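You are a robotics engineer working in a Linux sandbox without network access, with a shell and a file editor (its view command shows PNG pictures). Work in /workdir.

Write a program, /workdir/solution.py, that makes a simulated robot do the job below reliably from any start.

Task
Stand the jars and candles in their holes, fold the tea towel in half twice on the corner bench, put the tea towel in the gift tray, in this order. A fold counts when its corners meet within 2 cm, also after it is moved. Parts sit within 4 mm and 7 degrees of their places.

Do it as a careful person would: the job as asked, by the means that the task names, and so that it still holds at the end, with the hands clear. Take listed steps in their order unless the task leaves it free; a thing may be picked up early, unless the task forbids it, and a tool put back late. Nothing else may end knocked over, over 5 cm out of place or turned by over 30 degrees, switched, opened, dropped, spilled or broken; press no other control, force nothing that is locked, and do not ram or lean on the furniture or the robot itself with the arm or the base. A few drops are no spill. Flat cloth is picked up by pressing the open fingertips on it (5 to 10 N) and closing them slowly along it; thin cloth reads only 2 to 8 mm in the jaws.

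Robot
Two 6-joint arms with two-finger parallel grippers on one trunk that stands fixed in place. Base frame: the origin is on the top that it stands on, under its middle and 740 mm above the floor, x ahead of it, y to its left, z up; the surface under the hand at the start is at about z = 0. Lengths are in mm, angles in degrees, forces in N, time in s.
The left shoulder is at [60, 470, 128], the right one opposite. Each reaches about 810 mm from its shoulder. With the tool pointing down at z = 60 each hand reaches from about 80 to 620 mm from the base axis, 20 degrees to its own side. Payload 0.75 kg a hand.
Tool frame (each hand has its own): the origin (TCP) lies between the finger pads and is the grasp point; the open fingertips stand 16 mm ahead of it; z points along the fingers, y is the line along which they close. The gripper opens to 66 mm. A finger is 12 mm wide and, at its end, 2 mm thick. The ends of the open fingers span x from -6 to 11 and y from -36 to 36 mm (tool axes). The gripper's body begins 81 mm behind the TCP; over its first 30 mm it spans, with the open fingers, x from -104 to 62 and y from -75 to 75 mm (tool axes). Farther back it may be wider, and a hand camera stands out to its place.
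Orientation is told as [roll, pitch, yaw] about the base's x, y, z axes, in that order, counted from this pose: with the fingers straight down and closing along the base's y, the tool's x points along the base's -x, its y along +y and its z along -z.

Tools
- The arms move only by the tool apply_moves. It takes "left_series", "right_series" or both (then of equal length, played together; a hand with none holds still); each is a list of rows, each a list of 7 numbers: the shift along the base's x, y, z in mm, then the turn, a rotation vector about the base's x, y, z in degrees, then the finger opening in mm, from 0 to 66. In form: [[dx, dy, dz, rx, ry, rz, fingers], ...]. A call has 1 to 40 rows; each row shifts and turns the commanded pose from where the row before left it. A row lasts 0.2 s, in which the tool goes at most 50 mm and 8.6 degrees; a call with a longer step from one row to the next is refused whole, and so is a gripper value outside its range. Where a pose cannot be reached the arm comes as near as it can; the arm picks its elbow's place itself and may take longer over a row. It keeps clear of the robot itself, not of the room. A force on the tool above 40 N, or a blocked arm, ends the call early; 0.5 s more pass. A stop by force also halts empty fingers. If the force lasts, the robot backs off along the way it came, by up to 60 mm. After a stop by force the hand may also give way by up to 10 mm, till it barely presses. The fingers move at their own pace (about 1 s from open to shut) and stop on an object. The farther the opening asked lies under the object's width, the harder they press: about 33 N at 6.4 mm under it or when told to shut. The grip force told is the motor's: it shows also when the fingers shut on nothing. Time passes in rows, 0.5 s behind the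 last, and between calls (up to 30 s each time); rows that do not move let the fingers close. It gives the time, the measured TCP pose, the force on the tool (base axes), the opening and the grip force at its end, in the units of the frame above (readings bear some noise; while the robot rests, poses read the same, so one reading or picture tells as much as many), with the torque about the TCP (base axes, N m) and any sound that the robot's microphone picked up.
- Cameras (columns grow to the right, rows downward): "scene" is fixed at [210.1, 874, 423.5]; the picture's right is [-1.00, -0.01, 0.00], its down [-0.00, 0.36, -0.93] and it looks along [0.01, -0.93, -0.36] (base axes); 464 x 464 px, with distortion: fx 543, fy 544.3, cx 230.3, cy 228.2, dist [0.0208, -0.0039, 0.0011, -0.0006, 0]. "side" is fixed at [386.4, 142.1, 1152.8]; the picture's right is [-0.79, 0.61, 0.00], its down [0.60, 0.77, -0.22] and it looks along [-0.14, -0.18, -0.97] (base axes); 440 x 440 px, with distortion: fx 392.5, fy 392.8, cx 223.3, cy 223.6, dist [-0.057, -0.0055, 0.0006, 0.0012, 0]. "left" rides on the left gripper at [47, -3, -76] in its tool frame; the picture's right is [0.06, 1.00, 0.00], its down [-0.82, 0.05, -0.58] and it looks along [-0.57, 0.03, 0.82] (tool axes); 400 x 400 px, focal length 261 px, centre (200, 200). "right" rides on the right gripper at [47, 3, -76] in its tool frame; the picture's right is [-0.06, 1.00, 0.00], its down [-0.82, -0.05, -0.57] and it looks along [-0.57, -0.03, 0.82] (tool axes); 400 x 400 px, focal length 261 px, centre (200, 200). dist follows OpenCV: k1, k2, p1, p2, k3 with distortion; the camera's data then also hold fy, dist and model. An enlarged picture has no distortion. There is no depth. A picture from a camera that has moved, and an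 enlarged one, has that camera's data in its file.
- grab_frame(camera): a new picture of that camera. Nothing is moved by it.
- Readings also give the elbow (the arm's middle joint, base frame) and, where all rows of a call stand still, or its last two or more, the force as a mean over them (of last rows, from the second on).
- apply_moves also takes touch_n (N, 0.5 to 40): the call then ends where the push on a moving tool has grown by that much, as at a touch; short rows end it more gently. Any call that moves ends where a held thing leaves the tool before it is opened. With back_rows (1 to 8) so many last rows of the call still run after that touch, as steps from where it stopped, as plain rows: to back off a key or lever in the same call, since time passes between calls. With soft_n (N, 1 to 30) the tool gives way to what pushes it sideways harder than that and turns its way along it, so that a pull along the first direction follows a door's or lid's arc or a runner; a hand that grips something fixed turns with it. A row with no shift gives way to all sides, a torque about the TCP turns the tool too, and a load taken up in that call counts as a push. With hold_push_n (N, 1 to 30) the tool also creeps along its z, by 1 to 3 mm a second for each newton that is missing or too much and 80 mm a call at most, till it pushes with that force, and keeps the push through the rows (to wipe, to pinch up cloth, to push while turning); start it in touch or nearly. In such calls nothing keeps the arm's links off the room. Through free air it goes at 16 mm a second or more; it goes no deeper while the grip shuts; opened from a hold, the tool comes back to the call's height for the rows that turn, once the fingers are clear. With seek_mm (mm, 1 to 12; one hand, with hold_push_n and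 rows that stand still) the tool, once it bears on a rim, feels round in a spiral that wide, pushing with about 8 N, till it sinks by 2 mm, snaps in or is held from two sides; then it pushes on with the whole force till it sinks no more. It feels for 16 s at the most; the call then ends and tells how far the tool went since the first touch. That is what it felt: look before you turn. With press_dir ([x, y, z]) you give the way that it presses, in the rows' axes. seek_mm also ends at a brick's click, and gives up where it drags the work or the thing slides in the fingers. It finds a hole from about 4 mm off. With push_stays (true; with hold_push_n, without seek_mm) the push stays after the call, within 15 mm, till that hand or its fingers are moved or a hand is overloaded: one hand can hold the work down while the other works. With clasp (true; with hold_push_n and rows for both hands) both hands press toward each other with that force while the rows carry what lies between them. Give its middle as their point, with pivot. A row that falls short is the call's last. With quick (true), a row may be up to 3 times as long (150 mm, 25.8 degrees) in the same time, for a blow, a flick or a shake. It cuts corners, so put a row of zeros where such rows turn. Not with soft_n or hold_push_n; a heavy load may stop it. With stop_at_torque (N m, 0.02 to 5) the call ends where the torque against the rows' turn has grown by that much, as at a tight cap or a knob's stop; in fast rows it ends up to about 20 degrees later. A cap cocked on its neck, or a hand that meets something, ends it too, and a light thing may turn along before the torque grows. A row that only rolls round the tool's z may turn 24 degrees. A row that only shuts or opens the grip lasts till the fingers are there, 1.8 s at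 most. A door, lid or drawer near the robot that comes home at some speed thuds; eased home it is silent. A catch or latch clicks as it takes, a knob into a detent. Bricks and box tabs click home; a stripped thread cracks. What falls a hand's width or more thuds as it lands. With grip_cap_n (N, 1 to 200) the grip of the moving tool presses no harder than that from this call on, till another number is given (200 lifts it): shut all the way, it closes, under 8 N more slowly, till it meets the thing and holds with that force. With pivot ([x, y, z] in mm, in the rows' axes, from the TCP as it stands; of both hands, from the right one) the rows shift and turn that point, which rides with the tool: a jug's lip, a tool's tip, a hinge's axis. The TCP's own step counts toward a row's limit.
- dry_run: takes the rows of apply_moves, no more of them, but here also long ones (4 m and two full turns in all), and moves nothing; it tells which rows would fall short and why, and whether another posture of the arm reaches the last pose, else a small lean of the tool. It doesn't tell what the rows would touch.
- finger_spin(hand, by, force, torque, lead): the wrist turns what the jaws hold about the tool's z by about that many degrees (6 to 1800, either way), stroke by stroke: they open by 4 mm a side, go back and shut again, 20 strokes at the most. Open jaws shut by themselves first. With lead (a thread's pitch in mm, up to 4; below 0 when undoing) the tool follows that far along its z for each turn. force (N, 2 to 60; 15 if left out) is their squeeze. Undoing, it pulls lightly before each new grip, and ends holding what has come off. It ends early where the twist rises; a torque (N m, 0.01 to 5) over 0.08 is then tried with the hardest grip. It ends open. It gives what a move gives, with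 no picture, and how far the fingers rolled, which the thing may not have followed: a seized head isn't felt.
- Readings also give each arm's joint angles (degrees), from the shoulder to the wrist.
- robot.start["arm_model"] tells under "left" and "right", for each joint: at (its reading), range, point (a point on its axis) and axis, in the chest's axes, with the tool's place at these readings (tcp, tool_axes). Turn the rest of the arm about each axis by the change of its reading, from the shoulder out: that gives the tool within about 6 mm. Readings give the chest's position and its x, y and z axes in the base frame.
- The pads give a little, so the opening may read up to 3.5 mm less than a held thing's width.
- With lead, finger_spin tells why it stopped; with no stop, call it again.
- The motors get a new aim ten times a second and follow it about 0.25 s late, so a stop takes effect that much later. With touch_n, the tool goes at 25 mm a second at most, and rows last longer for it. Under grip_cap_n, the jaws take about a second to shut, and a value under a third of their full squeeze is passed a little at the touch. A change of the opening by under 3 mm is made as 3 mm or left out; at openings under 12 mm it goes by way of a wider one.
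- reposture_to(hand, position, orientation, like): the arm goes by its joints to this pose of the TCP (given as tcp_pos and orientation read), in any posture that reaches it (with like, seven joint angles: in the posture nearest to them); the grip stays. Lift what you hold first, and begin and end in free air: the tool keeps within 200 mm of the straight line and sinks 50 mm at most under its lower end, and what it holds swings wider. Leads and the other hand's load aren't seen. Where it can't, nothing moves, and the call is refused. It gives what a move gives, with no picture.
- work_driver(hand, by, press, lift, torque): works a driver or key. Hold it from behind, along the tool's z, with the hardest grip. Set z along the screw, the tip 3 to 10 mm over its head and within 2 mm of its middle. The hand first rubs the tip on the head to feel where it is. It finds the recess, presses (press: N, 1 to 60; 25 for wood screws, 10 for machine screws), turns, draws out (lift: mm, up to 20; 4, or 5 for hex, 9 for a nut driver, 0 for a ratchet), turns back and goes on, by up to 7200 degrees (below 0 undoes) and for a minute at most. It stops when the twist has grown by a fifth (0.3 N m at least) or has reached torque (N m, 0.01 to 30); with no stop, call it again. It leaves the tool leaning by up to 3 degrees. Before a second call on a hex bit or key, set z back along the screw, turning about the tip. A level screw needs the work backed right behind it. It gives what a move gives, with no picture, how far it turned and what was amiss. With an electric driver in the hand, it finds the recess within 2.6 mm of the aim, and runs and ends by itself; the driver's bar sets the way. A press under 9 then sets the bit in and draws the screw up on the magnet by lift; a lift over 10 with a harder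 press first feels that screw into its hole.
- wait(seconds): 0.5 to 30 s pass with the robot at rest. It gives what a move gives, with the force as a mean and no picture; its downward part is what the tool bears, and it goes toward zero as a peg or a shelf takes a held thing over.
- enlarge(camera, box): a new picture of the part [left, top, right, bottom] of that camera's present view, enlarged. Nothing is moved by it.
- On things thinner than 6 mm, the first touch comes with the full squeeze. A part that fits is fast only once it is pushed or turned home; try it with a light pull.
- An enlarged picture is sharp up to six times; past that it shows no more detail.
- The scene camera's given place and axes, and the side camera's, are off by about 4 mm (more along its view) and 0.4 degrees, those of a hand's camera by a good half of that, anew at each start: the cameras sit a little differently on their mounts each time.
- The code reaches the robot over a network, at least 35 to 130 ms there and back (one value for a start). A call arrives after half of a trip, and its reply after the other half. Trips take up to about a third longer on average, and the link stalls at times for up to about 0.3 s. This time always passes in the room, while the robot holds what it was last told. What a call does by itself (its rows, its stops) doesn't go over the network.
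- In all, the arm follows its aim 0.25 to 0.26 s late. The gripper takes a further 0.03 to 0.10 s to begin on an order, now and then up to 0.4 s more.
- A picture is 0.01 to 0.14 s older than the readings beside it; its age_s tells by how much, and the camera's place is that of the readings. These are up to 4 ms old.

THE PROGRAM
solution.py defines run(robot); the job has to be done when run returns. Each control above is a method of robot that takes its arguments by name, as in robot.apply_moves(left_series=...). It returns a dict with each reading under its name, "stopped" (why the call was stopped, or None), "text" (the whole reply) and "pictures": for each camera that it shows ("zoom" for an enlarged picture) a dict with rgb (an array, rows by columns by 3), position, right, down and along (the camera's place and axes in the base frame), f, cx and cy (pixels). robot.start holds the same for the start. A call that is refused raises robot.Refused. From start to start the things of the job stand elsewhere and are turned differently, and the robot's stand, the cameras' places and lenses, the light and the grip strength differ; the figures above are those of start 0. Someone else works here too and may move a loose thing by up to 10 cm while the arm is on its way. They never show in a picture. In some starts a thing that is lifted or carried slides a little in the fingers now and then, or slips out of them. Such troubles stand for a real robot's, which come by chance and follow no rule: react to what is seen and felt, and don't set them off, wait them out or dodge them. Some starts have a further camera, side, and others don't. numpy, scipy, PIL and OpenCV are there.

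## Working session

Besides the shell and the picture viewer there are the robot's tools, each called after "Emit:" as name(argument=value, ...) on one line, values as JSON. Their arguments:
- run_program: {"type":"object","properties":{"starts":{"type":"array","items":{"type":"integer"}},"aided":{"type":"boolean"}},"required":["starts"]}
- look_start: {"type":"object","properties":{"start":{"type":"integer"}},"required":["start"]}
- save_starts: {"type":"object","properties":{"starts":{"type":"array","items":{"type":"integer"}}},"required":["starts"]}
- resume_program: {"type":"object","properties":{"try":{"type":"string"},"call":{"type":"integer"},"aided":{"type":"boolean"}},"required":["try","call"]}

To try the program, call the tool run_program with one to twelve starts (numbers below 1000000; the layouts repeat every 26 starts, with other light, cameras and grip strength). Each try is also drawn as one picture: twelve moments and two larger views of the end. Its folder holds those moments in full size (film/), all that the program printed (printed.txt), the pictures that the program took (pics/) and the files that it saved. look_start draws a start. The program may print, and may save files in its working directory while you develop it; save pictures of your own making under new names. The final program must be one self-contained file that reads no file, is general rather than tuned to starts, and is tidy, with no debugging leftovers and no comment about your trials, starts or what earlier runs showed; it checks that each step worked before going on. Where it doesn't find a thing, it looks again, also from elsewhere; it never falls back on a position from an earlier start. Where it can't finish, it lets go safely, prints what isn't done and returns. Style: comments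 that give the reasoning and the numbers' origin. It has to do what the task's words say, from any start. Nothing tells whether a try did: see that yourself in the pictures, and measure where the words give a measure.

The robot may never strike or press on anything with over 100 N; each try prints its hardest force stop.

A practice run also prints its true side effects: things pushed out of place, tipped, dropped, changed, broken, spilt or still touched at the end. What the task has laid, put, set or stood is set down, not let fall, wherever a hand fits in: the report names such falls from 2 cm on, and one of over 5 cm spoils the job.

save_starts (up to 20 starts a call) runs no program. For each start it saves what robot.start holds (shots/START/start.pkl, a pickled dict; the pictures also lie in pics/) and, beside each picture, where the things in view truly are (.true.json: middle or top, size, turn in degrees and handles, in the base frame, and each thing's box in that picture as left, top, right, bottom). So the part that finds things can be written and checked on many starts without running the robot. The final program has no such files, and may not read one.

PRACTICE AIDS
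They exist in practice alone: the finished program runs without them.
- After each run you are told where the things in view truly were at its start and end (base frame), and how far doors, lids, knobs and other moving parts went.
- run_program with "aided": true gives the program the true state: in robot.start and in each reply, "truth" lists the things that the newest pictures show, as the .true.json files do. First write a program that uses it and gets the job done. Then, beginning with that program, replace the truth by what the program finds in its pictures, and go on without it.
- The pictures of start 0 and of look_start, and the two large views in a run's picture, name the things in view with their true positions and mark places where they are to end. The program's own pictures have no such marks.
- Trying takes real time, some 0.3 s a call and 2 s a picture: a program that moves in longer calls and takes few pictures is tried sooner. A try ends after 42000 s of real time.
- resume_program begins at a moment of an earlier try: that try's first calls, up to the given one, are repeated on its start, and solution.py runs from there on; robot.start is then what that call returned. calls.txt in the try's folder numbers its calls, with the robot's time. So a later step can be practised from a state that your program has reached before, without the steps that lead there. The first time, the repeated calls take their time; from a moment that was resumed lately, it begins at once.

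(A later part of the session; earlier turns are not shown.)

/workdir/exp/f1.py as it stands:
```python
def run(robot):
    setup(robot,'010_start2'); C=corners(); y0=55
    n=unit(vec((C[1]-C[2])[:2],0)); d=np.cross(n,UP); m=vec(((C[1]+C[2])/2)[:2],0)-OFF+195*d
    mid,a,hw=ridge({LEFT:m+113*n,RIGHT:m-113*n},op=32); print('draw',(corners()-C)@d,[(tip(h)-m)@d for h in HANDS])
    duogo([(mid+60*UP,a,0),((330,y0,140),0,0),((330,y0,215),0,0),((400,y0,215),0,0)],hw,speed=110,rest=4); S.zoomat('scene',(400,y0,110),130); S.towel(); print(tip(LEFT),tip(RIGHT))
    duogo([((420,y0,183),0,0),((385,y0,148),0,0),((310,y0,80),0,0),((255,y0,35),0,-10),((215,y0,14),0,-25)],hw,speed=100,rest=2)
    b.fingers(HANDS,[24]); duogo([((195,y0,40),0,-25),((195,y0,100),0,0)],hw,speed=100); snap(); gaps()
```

View /workdir/viz/a.png

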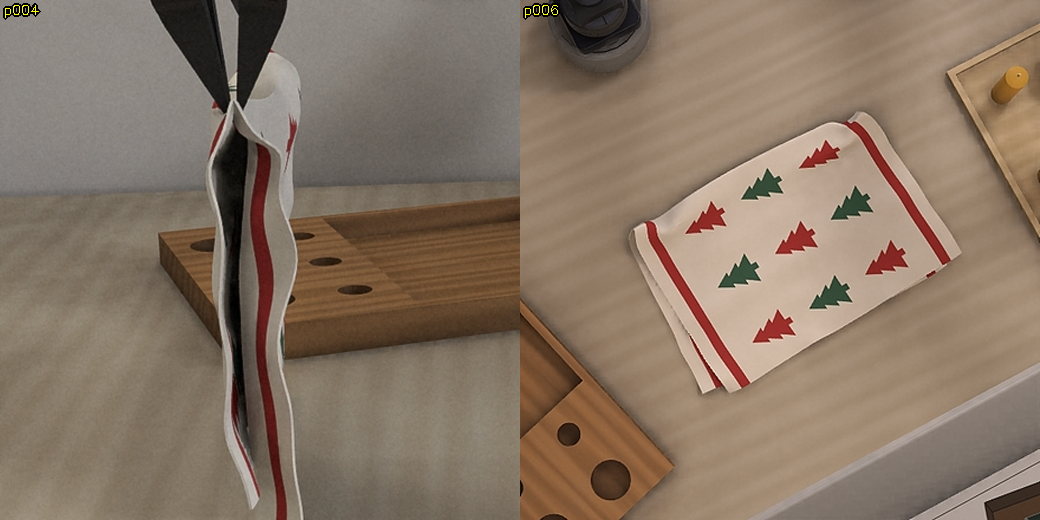

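```bash
cd /workdir && ls && wc -l src/* exp/common.py exp/f1.py && cat exp/common.py
```

```text
dev
exp
pics
runs
shots
solution.py
src
start0
viz
  125 src/10_core.py
   39 src/15_bias.py
  189 src/20_motion.py
  212 src/30_picture.py
  175 src/40_tray.py
  129 src/45_eyes.py
   46 src/50_survey.py
  148 src/55_parts_sight.py
  235 src/60_parts.py
  141 exp/common.py
    7 exp/f1.py
 1446 total
def setup(robot,cal=None):
    global SPY,S,b,e,L,R
    S=SPY=Spy(robot); b=Body(S); L,R=b.arm[LEFT],b.arm[RIGHT]
    if cal is None:
        e=Eyes(b); survey_arms(b,e); save_cal(); return
    st=pickle.load(open('/workdir/shots/0/start.pkl','rb'))
    e=Eyes.__new__(Eyes); e.body,e.robot=b,S; e.survey=Survey(b); _f=type('F',(),{'start':st}); e.room=Eyes(Body(_f)).room
    e.mount,e.tint,e.survey.covariance,tp,terms=pickle.load(open(f'/workdir/runs/{cal}/cal.pkl','rb'))[:5]
    e.survey.tray=Tray(tp); S.start=dict(S.start); S.start['pictures']={h:st['pictures'][h] for h in HANDS}
    for h in HANDS: b.arm[h].bias.terms=terms[h]
    save_cal()
def save_cal():
    pickle.dump((e.mount,e.tint,e.survey.covariance,e.tray.pose,{h:b.arm[h].bias.terms for h in HANDS}),open(f'cal.pkl','wb'))
def best_grip(hand,p,close_dir,sgns=(90,-90)):
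    best=None
    for sgn in sgns:
        for lean in range(-40,41,5):
            yaw=close_dir+sgn; A=tool_axes(yaw,lean); q=vec(p[:2],0)-16*A[:,2]
            m=min(joint_margin(hand,q,A),joint_margin(hand,q+60*UP,A))
            sc=min(m,4)*20-abs(lean)-abs(joints(hand,q,A)[5])*.05
            if best is None or sc>best[0]: best=(sc,A,m,yaw,lean)
    return best[1]
TIP=vec(3.7,0,16)
def tip(h):
    p,A=b.arm[h].pose; return p+A@TIP
def at_tip(p,A,z=0): return vec(p[:2],z)-A@TIP,A
def xpinch(goals,op=50,push=8,steps=16,hover=45,z=0,lift=30,height=100,press=4):
    hs=list(goals)
    b.travel({h:at_tip(p,A,z+hover) for h,(p,A) in goals.items()},opening=op,height=height)
    b.follow({h:[at_tip(p,A,z+16)] for h,(p,A) in goals.items()},speed=100,rest=1)
    b.follow({h:[at_tip(p,A,z-1)] for h,(p,A) in goals.items()},speed=40,rest=1)
    for h in hs:
        a=b.arm[h]; t1=tip(h); roll=lambda:np.degrees(a.axes[2,1]); r0=roll()
        b.fingers([h],[op]*press,hold_push_n=push); t0=tip(h); r1=roll()
        st=b.fingers([h],list(np.linspace(op,0,steps+1)[1:]),hold_push_n=push)
        if st: b.fingers([h],[0,0])
        m='pinch %s aim %s down %s press %s shut %s roll %.1f %.1f %.1f'%(h[0],goals[h][0][:2],t1,t0,tip(h),r0,r1,roll()); print(m,a.opening,a.grip,st and 'stop')
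    if lift:
        b.shift({h:(0,0,lift+20) for h in hs},rows=3); print('  lifted',[(int(tip(h)[2]),b.arm[h].opening,b.arm[h].grip) for h in hs])
def carry(h,p,yaw,lean=0):
    # tip at p; tilts outward as little as the reach needs
    out=heading(p-SHOULDER[h])
    for t in range(0,91,3):
        A=turn(-t*toward(out+90))@tool_axes(yaw,lean); q=p-A@TIP
        if joint_margin(h,q,A)>3: return q,A
    print('unreachable',h,p); return q,A
def pair(keys,y0,hw,yaw=0):
    return {h:[carry(h,vec(x,y0+SIDE[h]*hw,z),yaw,lean) for x,z,lean in keys] for h in HANDS}
def stretch(limit=4,n=12):
    for i in range(n):
        b.shift({LEFT:(0,3,0),RIGHT:(0,-3,0)},rows=1); t=(R.force[1]-L.force[1])/2
        if t>5+limit: break
    print('stretch %.0f tension %.1f'%(norm(tip(LEFT)-tip(RIGHT)),t),L.opening,R.opening); return norm(tip(LEFT)-tip(RIGHT))
OFF=vec(-2,2,0)
def keep(pic):
    pickle.dump(dict(hand=pic.hand,lens=(pic.lens.place,pic.lens.axes,pic.lens.focal,pic.lens.centre),tool=pic.tool,opening=b.arm[pic.hand].opening,tint=pic.tint,truth=S.truth),open(f'k{S.np:03d}.pkl','wb')); return pic
_look=Eyes.look
Eyes.look=lambda self,*a,**k: keep(_look(self,*a,**k))
def view(h,eye,target,roll=0,**k):
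    b.travel({h:view_pose(h,vec(eye),vec(target),roll)},opening=66); return e.look(h,**k)
def stripe_y(pic,x,near):
    plan=Plan((x-20,near-35),(x+20,near+35),1.0); red=plan.draw(pic.lens,(pic.yellow<-.4)&pic.free,2).mean(1)
    return (red*plan.xy[:,0,1]).sum()/red.sum()
def jaws(h):
    return keep(e.picture(h,S.enlarge(camera=h,box=[130,70,270,210])['pictures']['zoom']))
def snap(at=(300,50,0),half=260,park=True,msg=''):
    if park: b.travel({h:(vec(250,SIDE[h]*400,280),tool_axes(0)) for h in HANDS},opening=66,height=100)
    S.zoomat('side',at,half); return S.towel(msg)
def down(goals,op,hover=45,z=0,height=100):
    b.travel({h:at_tip(p,A,z+hover) for h,(p,A) in goals.items()},opening=op,height=height)
    b.follow({h:[at_tip(p,A,z+16)] for h,(p,A) in goals.items()},speed=100,rest=1)
    b.follow({h:[at_tip(p,A,z-1)] for h,(p,A) in goals.items()},speed=40,rest=1,bearing=True)
def up(hs,by=60):
    b.shift({h:(0,0,by+20) for h in hs},rows=4)
def wipe(h,p,by,A,op=40,push=6,step=8):
    down({h:(p,A)},op); b.fingers([h],[op]*3,hold_push_n=push); t0=tip(h)
    st=b.shift({h:by},rows=int(norm(by)/step)+1,hold_push_n=push); print('wipe',t0,tip(h),b.arm[h].force,st); up([h])
def pinch2(goals,op=44,push=8,steps=16,lift=30):
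    hs=list(goals); down(goals,op)
    b.fingers(hs,[op]*4,hold_push_n=push); t0={h:tip(h) for h in hs}
    st=b.fingers(hs,list(np.linspace(op,0,steps+1)[1:]),hold_push_n=push)
    if st: b.fingers(hs,[0,0])
    t1={h:tip(h) for h in hs}
    b.shift({h:(0,0,lift+20) for h in hs},rows=3)
    for h in hs: print('pinch',h[0],'aim',goals[h][0][:2],'press',t0[h],'shut',t1[h],'up',tip(h),b.arm[h].opening,st and 'stop')
def unpinch(hs,op=44,push=5,steps=10):
    b.fingers(hs,[0]*3,hold_push_n=push)
    b.fingers(hs,list(np.linspace(0,op,steps+1)[1:])+[op],hold_push_n=push); print('unpinch',[tip(h) for h in hs]); up(hs)
def inset(C,i,u,v):
    # point u along the long edge and v along the short edge from corner i
    return vec((C[i]+u*unit(C[i^1]-C[i])+v*unit(C[3-i]-C[i]))[:2],0)-OFF
def duo(mid,angle,hw,lean,roll=0):
    # hands either side of mid; angle = direction in which the closing line points (0: along x); roll tips the fingers that way
    out={}
    for h in HANDS:
        A=turn(-roll*toward(angle+90))@tool_axes(angle-90*SIDE[h],lean); p=vec(mid)+SIDE[h]*hw*toward(angle+90); out[h]=(p-A@TIP,A)
        if joint_margin(h,*out[h])<0: print('reach',h,p,joint_margin(h,*out[h]))
    return out
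def duopath(keys,hw,lean,**k):
    P=[duo(m,a,hw,lean,r) for m,a,r in keys]; return b.follow({h:[p[h] for p in P] for h in HANDS},**k)
def gaps():
    C=S.corners(); print('gaps',[int(norm(C[i]-C[j])) for i,j in((0,1),(3,2),(0,3),(1,2),(0,2),(1,3))])
def corners(): S.grab_frame(camera='side'); return S.corners()
def pull_apart(mid,ang,half,by,push=4,op=60):
    P=duo(mid,ang,half,5); down({h:(P[h][0]+P[h][1]@TIP,P[h][1]) for h in HANDS},op,height=45); b.fingers(HANDS,[op]*2,hold_push_n=push)
    d=toward(ang+90); b.shift({h:SIDE[h]*by*d for h in HANDS},rows=int(by/5),hold_push_n=push); f=(R.force-L.force)@d/2; s=norm(tip(LEFT)-tip(RIGHT))-2*half; up(HANDS,30); return round(f,1),round(s)
def drag2(P0,P1,lean=20,push=4,op=40):
    a0=heading(P0[LEFT]-P0[RIGHT])-90; down({h:(P0[h],tool_axes(a0-90*SIDE[h],lean)) for h in HANDS},op); b.fingers(HANDS,[op]*2,hold_push_n=push)
    n=int(max(norm(P1[h]-P0[h]) for h in HANDS)/10)+1; da=wrap(heading(P1[LEFT]-P1[RIGHT])-90-a0)
    b.apply({h:[vec((P1[h]-P0[h])/n,0,0,da/n,op).tolist()]*n for h in HANDS},hold_push_n=push); up(HANDS)
def drag_axes(h,pts):
    best=None
    for yaw in range(0,360,15):
        for lean in (0,10,20,30):
            A=tool_axes(yaw,lean); m=min(joint_margin(h,*at_tip(p,A,z)) for p in pts for z in (0,60))
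            sc=20*min(m-3,0)-.5*lean-.1*abs(wrap(yaw-heading(pts[0]-SHOULDER[h])))
            if best is None or sc>best[0]: best=(sc,A)
    return best[1]
def drags(D,push=4,op=0,step=14):
    # D: hand -> list of points
    A={h:drag_axes(h,D[h]) for h in D}; hs=list(D)
    for h in hs: down({h:(D[h][0],A[h])},op,height=130)
    b.fingers(hs,[op]*2,hold_push_n=push)
    for k in range(1,len(D[hs[0]])):
        d={h:vec((D[h][k]-tip(h))[:2],0) for h in hs}; st=b.shift(d,rows=int(max(norm(v) for v in d.values())/step)+1,hold_push_n=push)
    print('drag',[(tip(h),b.arm[h].force) for h in hs],st); up(hs,80)
CLOSE=[40,36,32,28,24,20,16,12,0]
def ridge(P,lean=15,op=44,push=8):
    a=heading(P[LEFT]-P[RIGHT])-90; down({h:(P[h],tool_axes(a-90*SIDE[h],lean)) for h in HANDS},op); b.fingers(HANDS,[op]*3,hold_push_n=push)
    st=b.fingers(HANDS,[o for o in range(op-4,11,-4)]+[0],hold_push_n=push)
    if st: b.fingers(HANDS,[0,0])
    print('ridge',L.opening,R.opening,st and st[:20]); return (P[LEFT]+P[RIGHT])/2,a,norm(P[LEFT]-P[RIGHT])/2
def duo2(mid,angle,hw,roll=0,least=15):
    for lean in range(least,80,3):
        out={}
        for h in HANDS:
            A=turn(-roll*toward(angle+90))@tool_axes(angle-90*SIDE[h],lean); p=vec(mid)+SIDE[h]*hw*toward(angle+90); out[h]=(p-A@TIP,A)
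        if min(joint_margin(h,*out[h]) for h in HANDS)>2: return out
    print('reach',mid); return out
def duogo(keys,hw,least=15,**k):
    P=[duo2(m,a,hw,r,least) for m,a,r in keys]; return b.follow({h:[p[h] for p in P] for h in HANDS},**k)
```

```bash
cd /workdir && cat exp/f1.py && cat src/10_core.py src/15_bias.py src/20_motion.py
```

```text
def run(robot):
    setup(robot,'010_start2'); C=corners(); y0=55
    n=unit(vec((C[1]-C[2])[:2],0)); d=np.cross(n,UP); m=vec(((C[1]+C[2])/2)[:2],0)-OFF+195*d
    mid,a,hw=ridge({LEFT:m+113*n,RIGHT:m-113*n},op=32); print('draw',(corners()-C)@d,[(tip(h)-m)@d for h in HANDS])
    duogo([(mid+60*UP,a,0),((330,y0,140),0,0),((330,y0,215),0,0),((400,y0,215),0,0)],hw,speed=110,rest=4); S.zoomat('scene',(400,y0,110),130); S.towel(); print(tip(LEFT),tip(RIGHT))
    duogo([((420,y0,183),0,0),((385,y0,148),0,0),((310,y0,80),0,0),((255,y0,35),0,-10),((215,y0,14),0,-25)],hw,speed=100,rest=2)
    b.fingers(HANDS,[24]); duogo([((195,y0,40),0,-25),((195,y0,100),0,0)],hw,speed=100); snap(); gaps()
import numpy as np
import cv2
from scipy import ndimage
from scipy.optimize import least_squares, linear_sum_assignment
from scipy.spatial.transform import Rotation, Slerp

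# All lengths are in mm, all angles in degrees, all places in the base frame.

LEFT, RIGHT = "left", "right"
HANDS = (LEFT, RIGHT)
SIDE = {LEFT: 1, RIGHT: -1}
OTHER = {LEFT: RIGHT, RIGHT: LEFT}
UP = np.array([0.0, 0.0, 1.0])


class Trouble(Exception):
    """A step did not work, and trying it again did not help."""


# ---------------------------------------------------------------- geometry

def vec(*parts):
    return np.hstack(parts).astype(float)


def norm(v):
    return float(np.linalg.norm(v))


def unit(v):
    return np.asarray(v, float) / max(norm(v), 1e-9)


def wrap(angle):
    return (angle + 180.0) % 360.0 - 180.0


def heading(v):
    return float(np.degrees(np.arctan2(v[1], v[0])))


def toward(angle):
    return np.array([np.cos(np.radians(angle)), np.sin(np.radians(angle)), 0.0])


def turn(rotvec):
    return cv2.Rodrigues(np.radians(np.asarray(rotvec, float)))[0]


def rotvec(matrix):
    return Rotation.from_matrix(matrix).as_rotvec(degrees=True)


def turn_y(angle):
    return turn([0, angle, 0])


def turn_z(angle):
    return turn([0, 0, angle])


FINGERS_DOWN = np.diag([-1.0, 1.0, -1.0])


def tool_axes(yaw, lean=0.0):
    """Tool axes with the hand camera facing `yaw` and the fingers leaning that way by `lean`.

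    The lean is about the closing line, so both fingertips stay at one height."""
    return turn_z(yaw) @ turn_y(-lean) @ FINGERS_DOWN


# ---------------------------------------------------------------- arm kinematics

# From robot.start["arm_model"]: the elbow lies 300 mm along and 60 mm ahead of the upper arm,
# the wrist's middle 300 mm beyond it and the TCP 200 mm beyond that.
SHOULDER = {hand: vec(60, 470 * SIDE[hand], 128) for hand in HANDS}
UPPER_ARM, FOREARM, HAND_LENGTH = vec(60, 0, 300), 300.0, 200.0
FINGERTIP = 16.0
# The joints' ranges with a margin. The shoulder leans back by 28 degrees at most, which keeps
# the elbow off the wall and the cabinet; the wrist stays off its singular straight posture.
JOINT_LOW = vec(-40, -28, 19, -110, 12, -168)
JOINT_HIGH = vec(115, 67, 160, 110, 122, 168)


def links(hand, q):
    """The axes of each link, and the places of elbow, wrist and TCP, at joint angles q."""
    s = -SIDE[hand]
    frames = [turn_z(s * q[0])]
    for step in (turn_y(q[1]), turn_y(q[2]), turn_z(s * q[3]), turn_y(q[4]), turn_z(s * q[5])):
        frames.append(frames[-1] @ step)
    elbow = SHOULDER[hand] + frames[1] @ UPPER_ARM
    wrist = elbow + FOREARM * frames[2][:, 2]
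    return frames, elbow, wrist, wrist + HAND_LENGTH * frames[5][:, 2]


def joints(hand, place, axes):
    """Joint angles (elbow up) for a TCP pose; beyond reach, those of the stretched arm."""
    s = -SIDE[hand]
    w = place - HAND_LENGTH * axes[:, 2] - SHOULDER[hand]
    upper = norm(UPPER_ARM)
    bend = np.arccos(np.clip((w @ w - upper ** 2 - FOREARM ** 2) / (2 * upper * FOREARM), -1, 1))
    rise = np.arctan2(np.hypot(w[0], w[1]), w[2]) - np.arctan2(
        FOREARM * np.sin(bend), upper + FOREARM * np.cos(bend))
    q1 = np.degrees(rise - np.arctan2(UPPER_ARM[0], UPPER_ARM[2]))
    pitch = np.degrees(rise + bend)
    m = (turn_z(heading(w)) @ turn_y(pitch)).T @ axes
    return vec(s * heading(w), q1, pitch - q1, s * heading(m[:, 2]),
               np.degrees(np.arccos(np.clip(m[2, 2], -1, 1))), s * heading((-m[2, 0], m[2, 1])))


def joint_margin(hand, place, axes):
    """Degrees left to the nearest end of a joint's range; below 0 if out of reach."""
    q = joints(hand, place, axes)
    return float(min((q - JOINT_LOW).min(), (JOINT_HIGH - q).min()))


def joint_lag(hand, q):
    """How far each joint's command stands from the joint: by weight, and either way by friction.

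    Fitted to resting readings: both grow with the lever of the links that a joint carries."""
    frames, *places = links(hand, q)
    elbow, wrist, tcp = ((place - SHOULDER[hand]) @ frames[0][:, 0] / 400 for place in places)
    outer = 0.77 * wrist + 0.23 * tcp
    sag = vec(0, 0.45 * elbow + 0.9 * outer, 0.55 * (outer - elbow), 0, 0, 0)
    return -sag, vec(0.1, 0.42, 0.1, 0.06, 0.2, 0.08) + vec(0, 0.47, 0.8, 0, 0, 0) * abs(sag)


# ---------------------------------------------------------------- the arms' hidden errors

def cross_matrix(v):
    return np.cross(np.eye(3), v)


class PoseBias:
    """The difference between where an arm reads its hand and where the hand truly is.

    Each link, and the arm's foot, may sit a little turned and shifted. That gives 63 terms:
    21 that turn the hand, 21 that shift it and 21 that shift it through the links' levers."""

    SPREAD = vec([1.1] * 21, [1.8] * 21, [0.3] * 21)

    def __init__(self, hand):
        self.hand = hand
        self.terms = np.zeros(len(self.SPREAD))

    def effect(self, place, axes):
        """The matrix that takes the terms to the hand's turn and shift at this pose."""
        frames, elbow, wrist, tcp = links(self.hand, joints(self.hand, place, axes))
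        frames = [np.eye(3)] + frames
        pivots = [SHOULDER[self.hand]] * 3 + [elbow] + [wrist] * 3
        levers = [np.radians(cross_matrix(pivot - tcp)) @ frame for pivot, frame in zip(pivots, frames)]
        none = np.zeros((3, 21))
        return np.block([[np.hstack(frames), none, none], [none, np.hstack(frames), np.hstack(levers)]])

    def true_pose(self, place, axes):
        error = self.effect(place, axes) @ self.terms
        return place + error[3:], turn(error[:3]) @ axes

    def read_pose(self, place, axes):
        pose = place, axes
        for _ in range(2):
            error = self.effect(*pose) @ self.terms
            pose = place - error[3:], turn(-error[:3]) @ axes
        return pose


# ---------------------------------------------------------------- moving

ROW_TIME, ROW_TURN, MAX_ROWS = 0.2, 7.8, 40
PARK = vec(300, 330, 280)


class Arm:
    """One arm: its last reading, and how far each joint's command stands ahead of it (its play).

    The command itself is never told. For each joint, a Kalman filter over the play and the
    friction's size learns both from where the free arm comes to rest."""

    def __init__(self, hand):
        self.hand = hand
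        self.play, self.friction = np.zeros(6), np.ones(6)
        self.doubt = np.tile(np.diag([1.0, 0.25 ** 2]), (6, 1, 1))
        self.asked_opening = None
        self.bias = PoseBias(hand)

    def read(self, reply):
        get = lambda name: reply[f"{self.hand}_{name}"]
        self.read_place = vec(get("tcp_pos"))
        self.read_axes = Rotation.from_euler("xyz", get("orientation"), degrees=True).as_matrix() @ FINGERS_DOWN
        self.force = vec(get("wrist_force"))
        self.opening = get("opening")
        self.grip = get("grasp_force")
        if self.asked_opening is None:
            self.asked_opening = 0.0 if self.grip > 5 else min(self.opening, 66.0)

    @property
    def pose(self):
        return self.bias.true_pose(self.read_place, self.read_axes)

    @property
    def place(self):
        return self.pose[0]

    @property
    def axes(self):
        return self.pose[1]

    def command(self, q):
        frames, _, _, tcp = links(self.hand, q + joint_lag(self.hand, q)[0] + self.play)
        return tcp, frames[5]

    def rows(self, poses, opening):
        """Rows that take the arm through `poses` (as read), with the joints' lag allowed for."""
        q = joints(self.hand, self.read_place, self.read_axes)
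        place, axes = self.command(q)
        rows, play = [], self.play
        for pose in poses:
            next_q = joints(self.hand, *pose)
            friction = joint_lag(self.hand, next_q)[1] * self.friction
            self.play = np.clip(self.play + 5 * (next_q - q), -friction, friction)
            next_place, next_axes = self.command(next_q)
            rows.append(vec(next_place - place, rotvec(next_axes @ axes.T), opening).tolist())
            q, place, axes = next_q, next_place, next_axes
        self.play = play
        return rows

    def moved(self, rows, reply, bearing):
        """Takes a move's reply; what the rows asked and the joints did not follow is their play."""
        before = expected = joints(self.hand, self.read_place, self.read_axes)
        place, axes = self.command(before)
        for row in rows:
            place, axes = place + row[:3], turn(row[3:6]) @ axes
            asked = joints(self.hand, place, axes)
            weight, friction = joint_lag(self.hand, expected)
            way = np.clip((asked - weight - expected) / (friction * self.friction), -1, 1)
            expected = asked - weight - way * friction * self.friction
        self.read(reply)
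        self.asked_opening = rows[-1][6]
        q = joints(self.hand, self.read_place, self.read_axes)
        weight, friction = joint_lag(self.hand, q)
        self.play = asked - q - weight
        if reply["stopped"]:
            self.play = np.clip(-weight, -friction, friction)
        elif not bearing:
            self.doubt[:, 0, 0] += (0.15 * friction) ** 2 * (abs(q - before).sum() / 20 + 0.1)
            for j in range(6):
                if abs(q[j] - before[j]) > 0.08 and abs(way[j]) > 0.9:
                    self.learn_play(j, np.sign(way[j]) * friction[j])
                elif abs(self.play[j]) > friction[j] * self.friction[j]:
                    self.learn_play(j, np.sign(self.play[j]) * friction[j])

    def learn_play(self, j, edge):
        """Joint j was dragged along, so its play is truly at this edge of the friction's band."""
        slopes, noise = vec(1, edge), (0.3 * abs(edge) + 0.02) ** 2
        surprise = self.play[j] - edge * self.friction[j]
        if surprise ** 2 > 6 * (slopes @ self.doubt[j] @ slopes + noise):
            # The robot has shifted the command by itself, as it does to keep up a push.
            self.doubt[j, 0, 0] += 25 * surprise ** 2
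        gain = self.doubt[j] @ slopes / (slopes @ self.doubt[j] @ slopes + noise)
        self.doubt[j] -= np.outer(gain, slopes @ self.doubt[j])
        self.play[j] -= gain[0] * surprise
        self.friction[j] = np.clip(self.friction[j] + gain[1] * surprise, 0.4, 1.8)


class Body:
    """Moves the two arms along straight lines between true poses."""

    def __init__(self, robot):
        self.robot = robot
        self.arm = {hand: Arm(hand) for hand in HANDS}
        for arm in self.arm.values():
            arm.read(robot.start)

    def apply(self, series, bearing=False, **options):
        """Plays rows for one hand or both; gives why they were stopped, or None.

        `bearing` tells that the move ends against something, which says nothing about friction."""
        parts = np.max([[np.ceil(max(norm(row[:3]) / 49.5, norm(row[3:6]) / 8.5, 1)) for row in rows]
                        for rows in series.values()], axis=0).astype(int).tolist()
        series = {hand: [[v / n for v in row[:6]] + row[6:] for row, n in zip(rows, parts) for _ in range(n)]
                  for hand, rows in series.items()}
        count = len(next(iter(series.values())))
        for first in range(0, count, MAX_ROWS):
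            part = {hand: rows[first:first + MAX_ROWS] for hand, rows in series.items()}
            reply = self.robot.apply_moves(**{f"{hand}_series": rows for hand, rows in part.items()}, **options)
            for hand, arm in self.arm.items():
                if hand in part:
                    arm.moved(part[hand], reply, bearing or "hold_push_n" in options)
                else:
                    arm.read(reply)
            self.reply = reply
            if reply["stopped"]:
                return reply["stopped"]
        return None

    def follow(self, paths, speed=220.0, opening=None, rest=1, **options):
        """Takes each hand in `paths` through its list of (place, axes), the hands in step."""
        knots = {}
        for hand, path in paths.items():
            arm = self.arm[hand]
            places, axes = zip((arm.read_place, arm.read_axes), *(arm.bias.read_pose(*pose) for pose in path))
            knots[hand] = np.array(places), Rotation.from_matrix(np.array(axes))
        length = np.max([np.maximum(np.linalg.norm(np.diff(places, axis=0), axis=1) / (speed * ROW_TIME),
                                    np.degrees((turns[1:] * turns[:-1].inv()).magnitude()) / ROW_TURN)
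                         for places, turns in knots.values()], axis=0)
        times = vec(0, np.cumsum(np.maximum(length, 1e-3)))
        ticks = np.linspace(0, times[-1], int(np.ceil(times[-1])) + 1)[1:]
        series = {}
        for hand, (places, turns) in knots.items():
            arm = self.arm[hand]
            poses = zip(np.array([np.interp(ticks, times, column) for column in places.T]).T,
                        Slerp(times, turns)(ticks).as_matrix())
            asked = arm.asked_opening if opening is None else opening
            series[hand] = arm.rows(poses, asked) + [[0] * 6 + [asked]] * rest
        return self.apply(series, **options)

    def move(self, hand, place, axes=None, **options):
        axes = self.arm[hand].axes if axes is None else axes
        return self.follow({hand: [(vec(place), axes)]}, **options)

    def travel(self, goals, height=150.0, rest=1, **options):
        """Moves to the poses in `goals`, not sideways below `height`.

        Up there the joints go straight to their goal, so no joint leaves its range on the way."""
        paths = {}
        for hand, goal in goals.items():
            ends = [(vec(place[:2], max(place[2], height)), axes) for place, axes in (self.arm[hand].pose, goal)]
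            floor = min(place[2] for place, _ in ends)
            between = [links(hand, q) for q in np.linspace(*(joints(hand, *end) for end in ends), 14)[1:-1]]
            between = [(vec(tcp[:2], max(tcp[2], floor)), frames[5]) for frames, _, _, tcp in between]
            paths[hand] = [ends[0]] + between + [ends[1], goal]
        return self.follow(paths, rest=rest, **options)

    def park(self, hands=HANDS, **options):
        return self.travel({hand: (PARK * [1, SIDE[hand], 1], tool_axes(0)) for hand in hands}, **options)

    def settle(self, goals, tolerance=2.0, tries=3, **options):
        """Moves to the poses in `goals` and takes up what the soft joints leave over."""
        for _ in range(tries):
            stopped = self.follow({hand: [pose] for hand, pose in goals.items()}, rest=1, **options)
            goals = {hand: pose for hand, pose in goals.items()
                     if norm(self.arm[hand].place - pose[0]) > tolerance}
            if stopped or not goals:
                return stopped
        return None

    def shift(self, shifts, rows=1, **options):
        """Shifts the command as it stands, as is needed while a hand bears on something."""
        return self.apply({hand: [vec(vec(by) / rows, 0, 0, 0, self.arm[hand].asked_opening).tolist()] * rows
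                           for hand, by in shifts.items()}, **options)

    def fingers(self, hands, openings, **options):
        return self.apply({hand: [[0] * 6 + [float(o)] for o in openings] for hand in hands}, **options)
```

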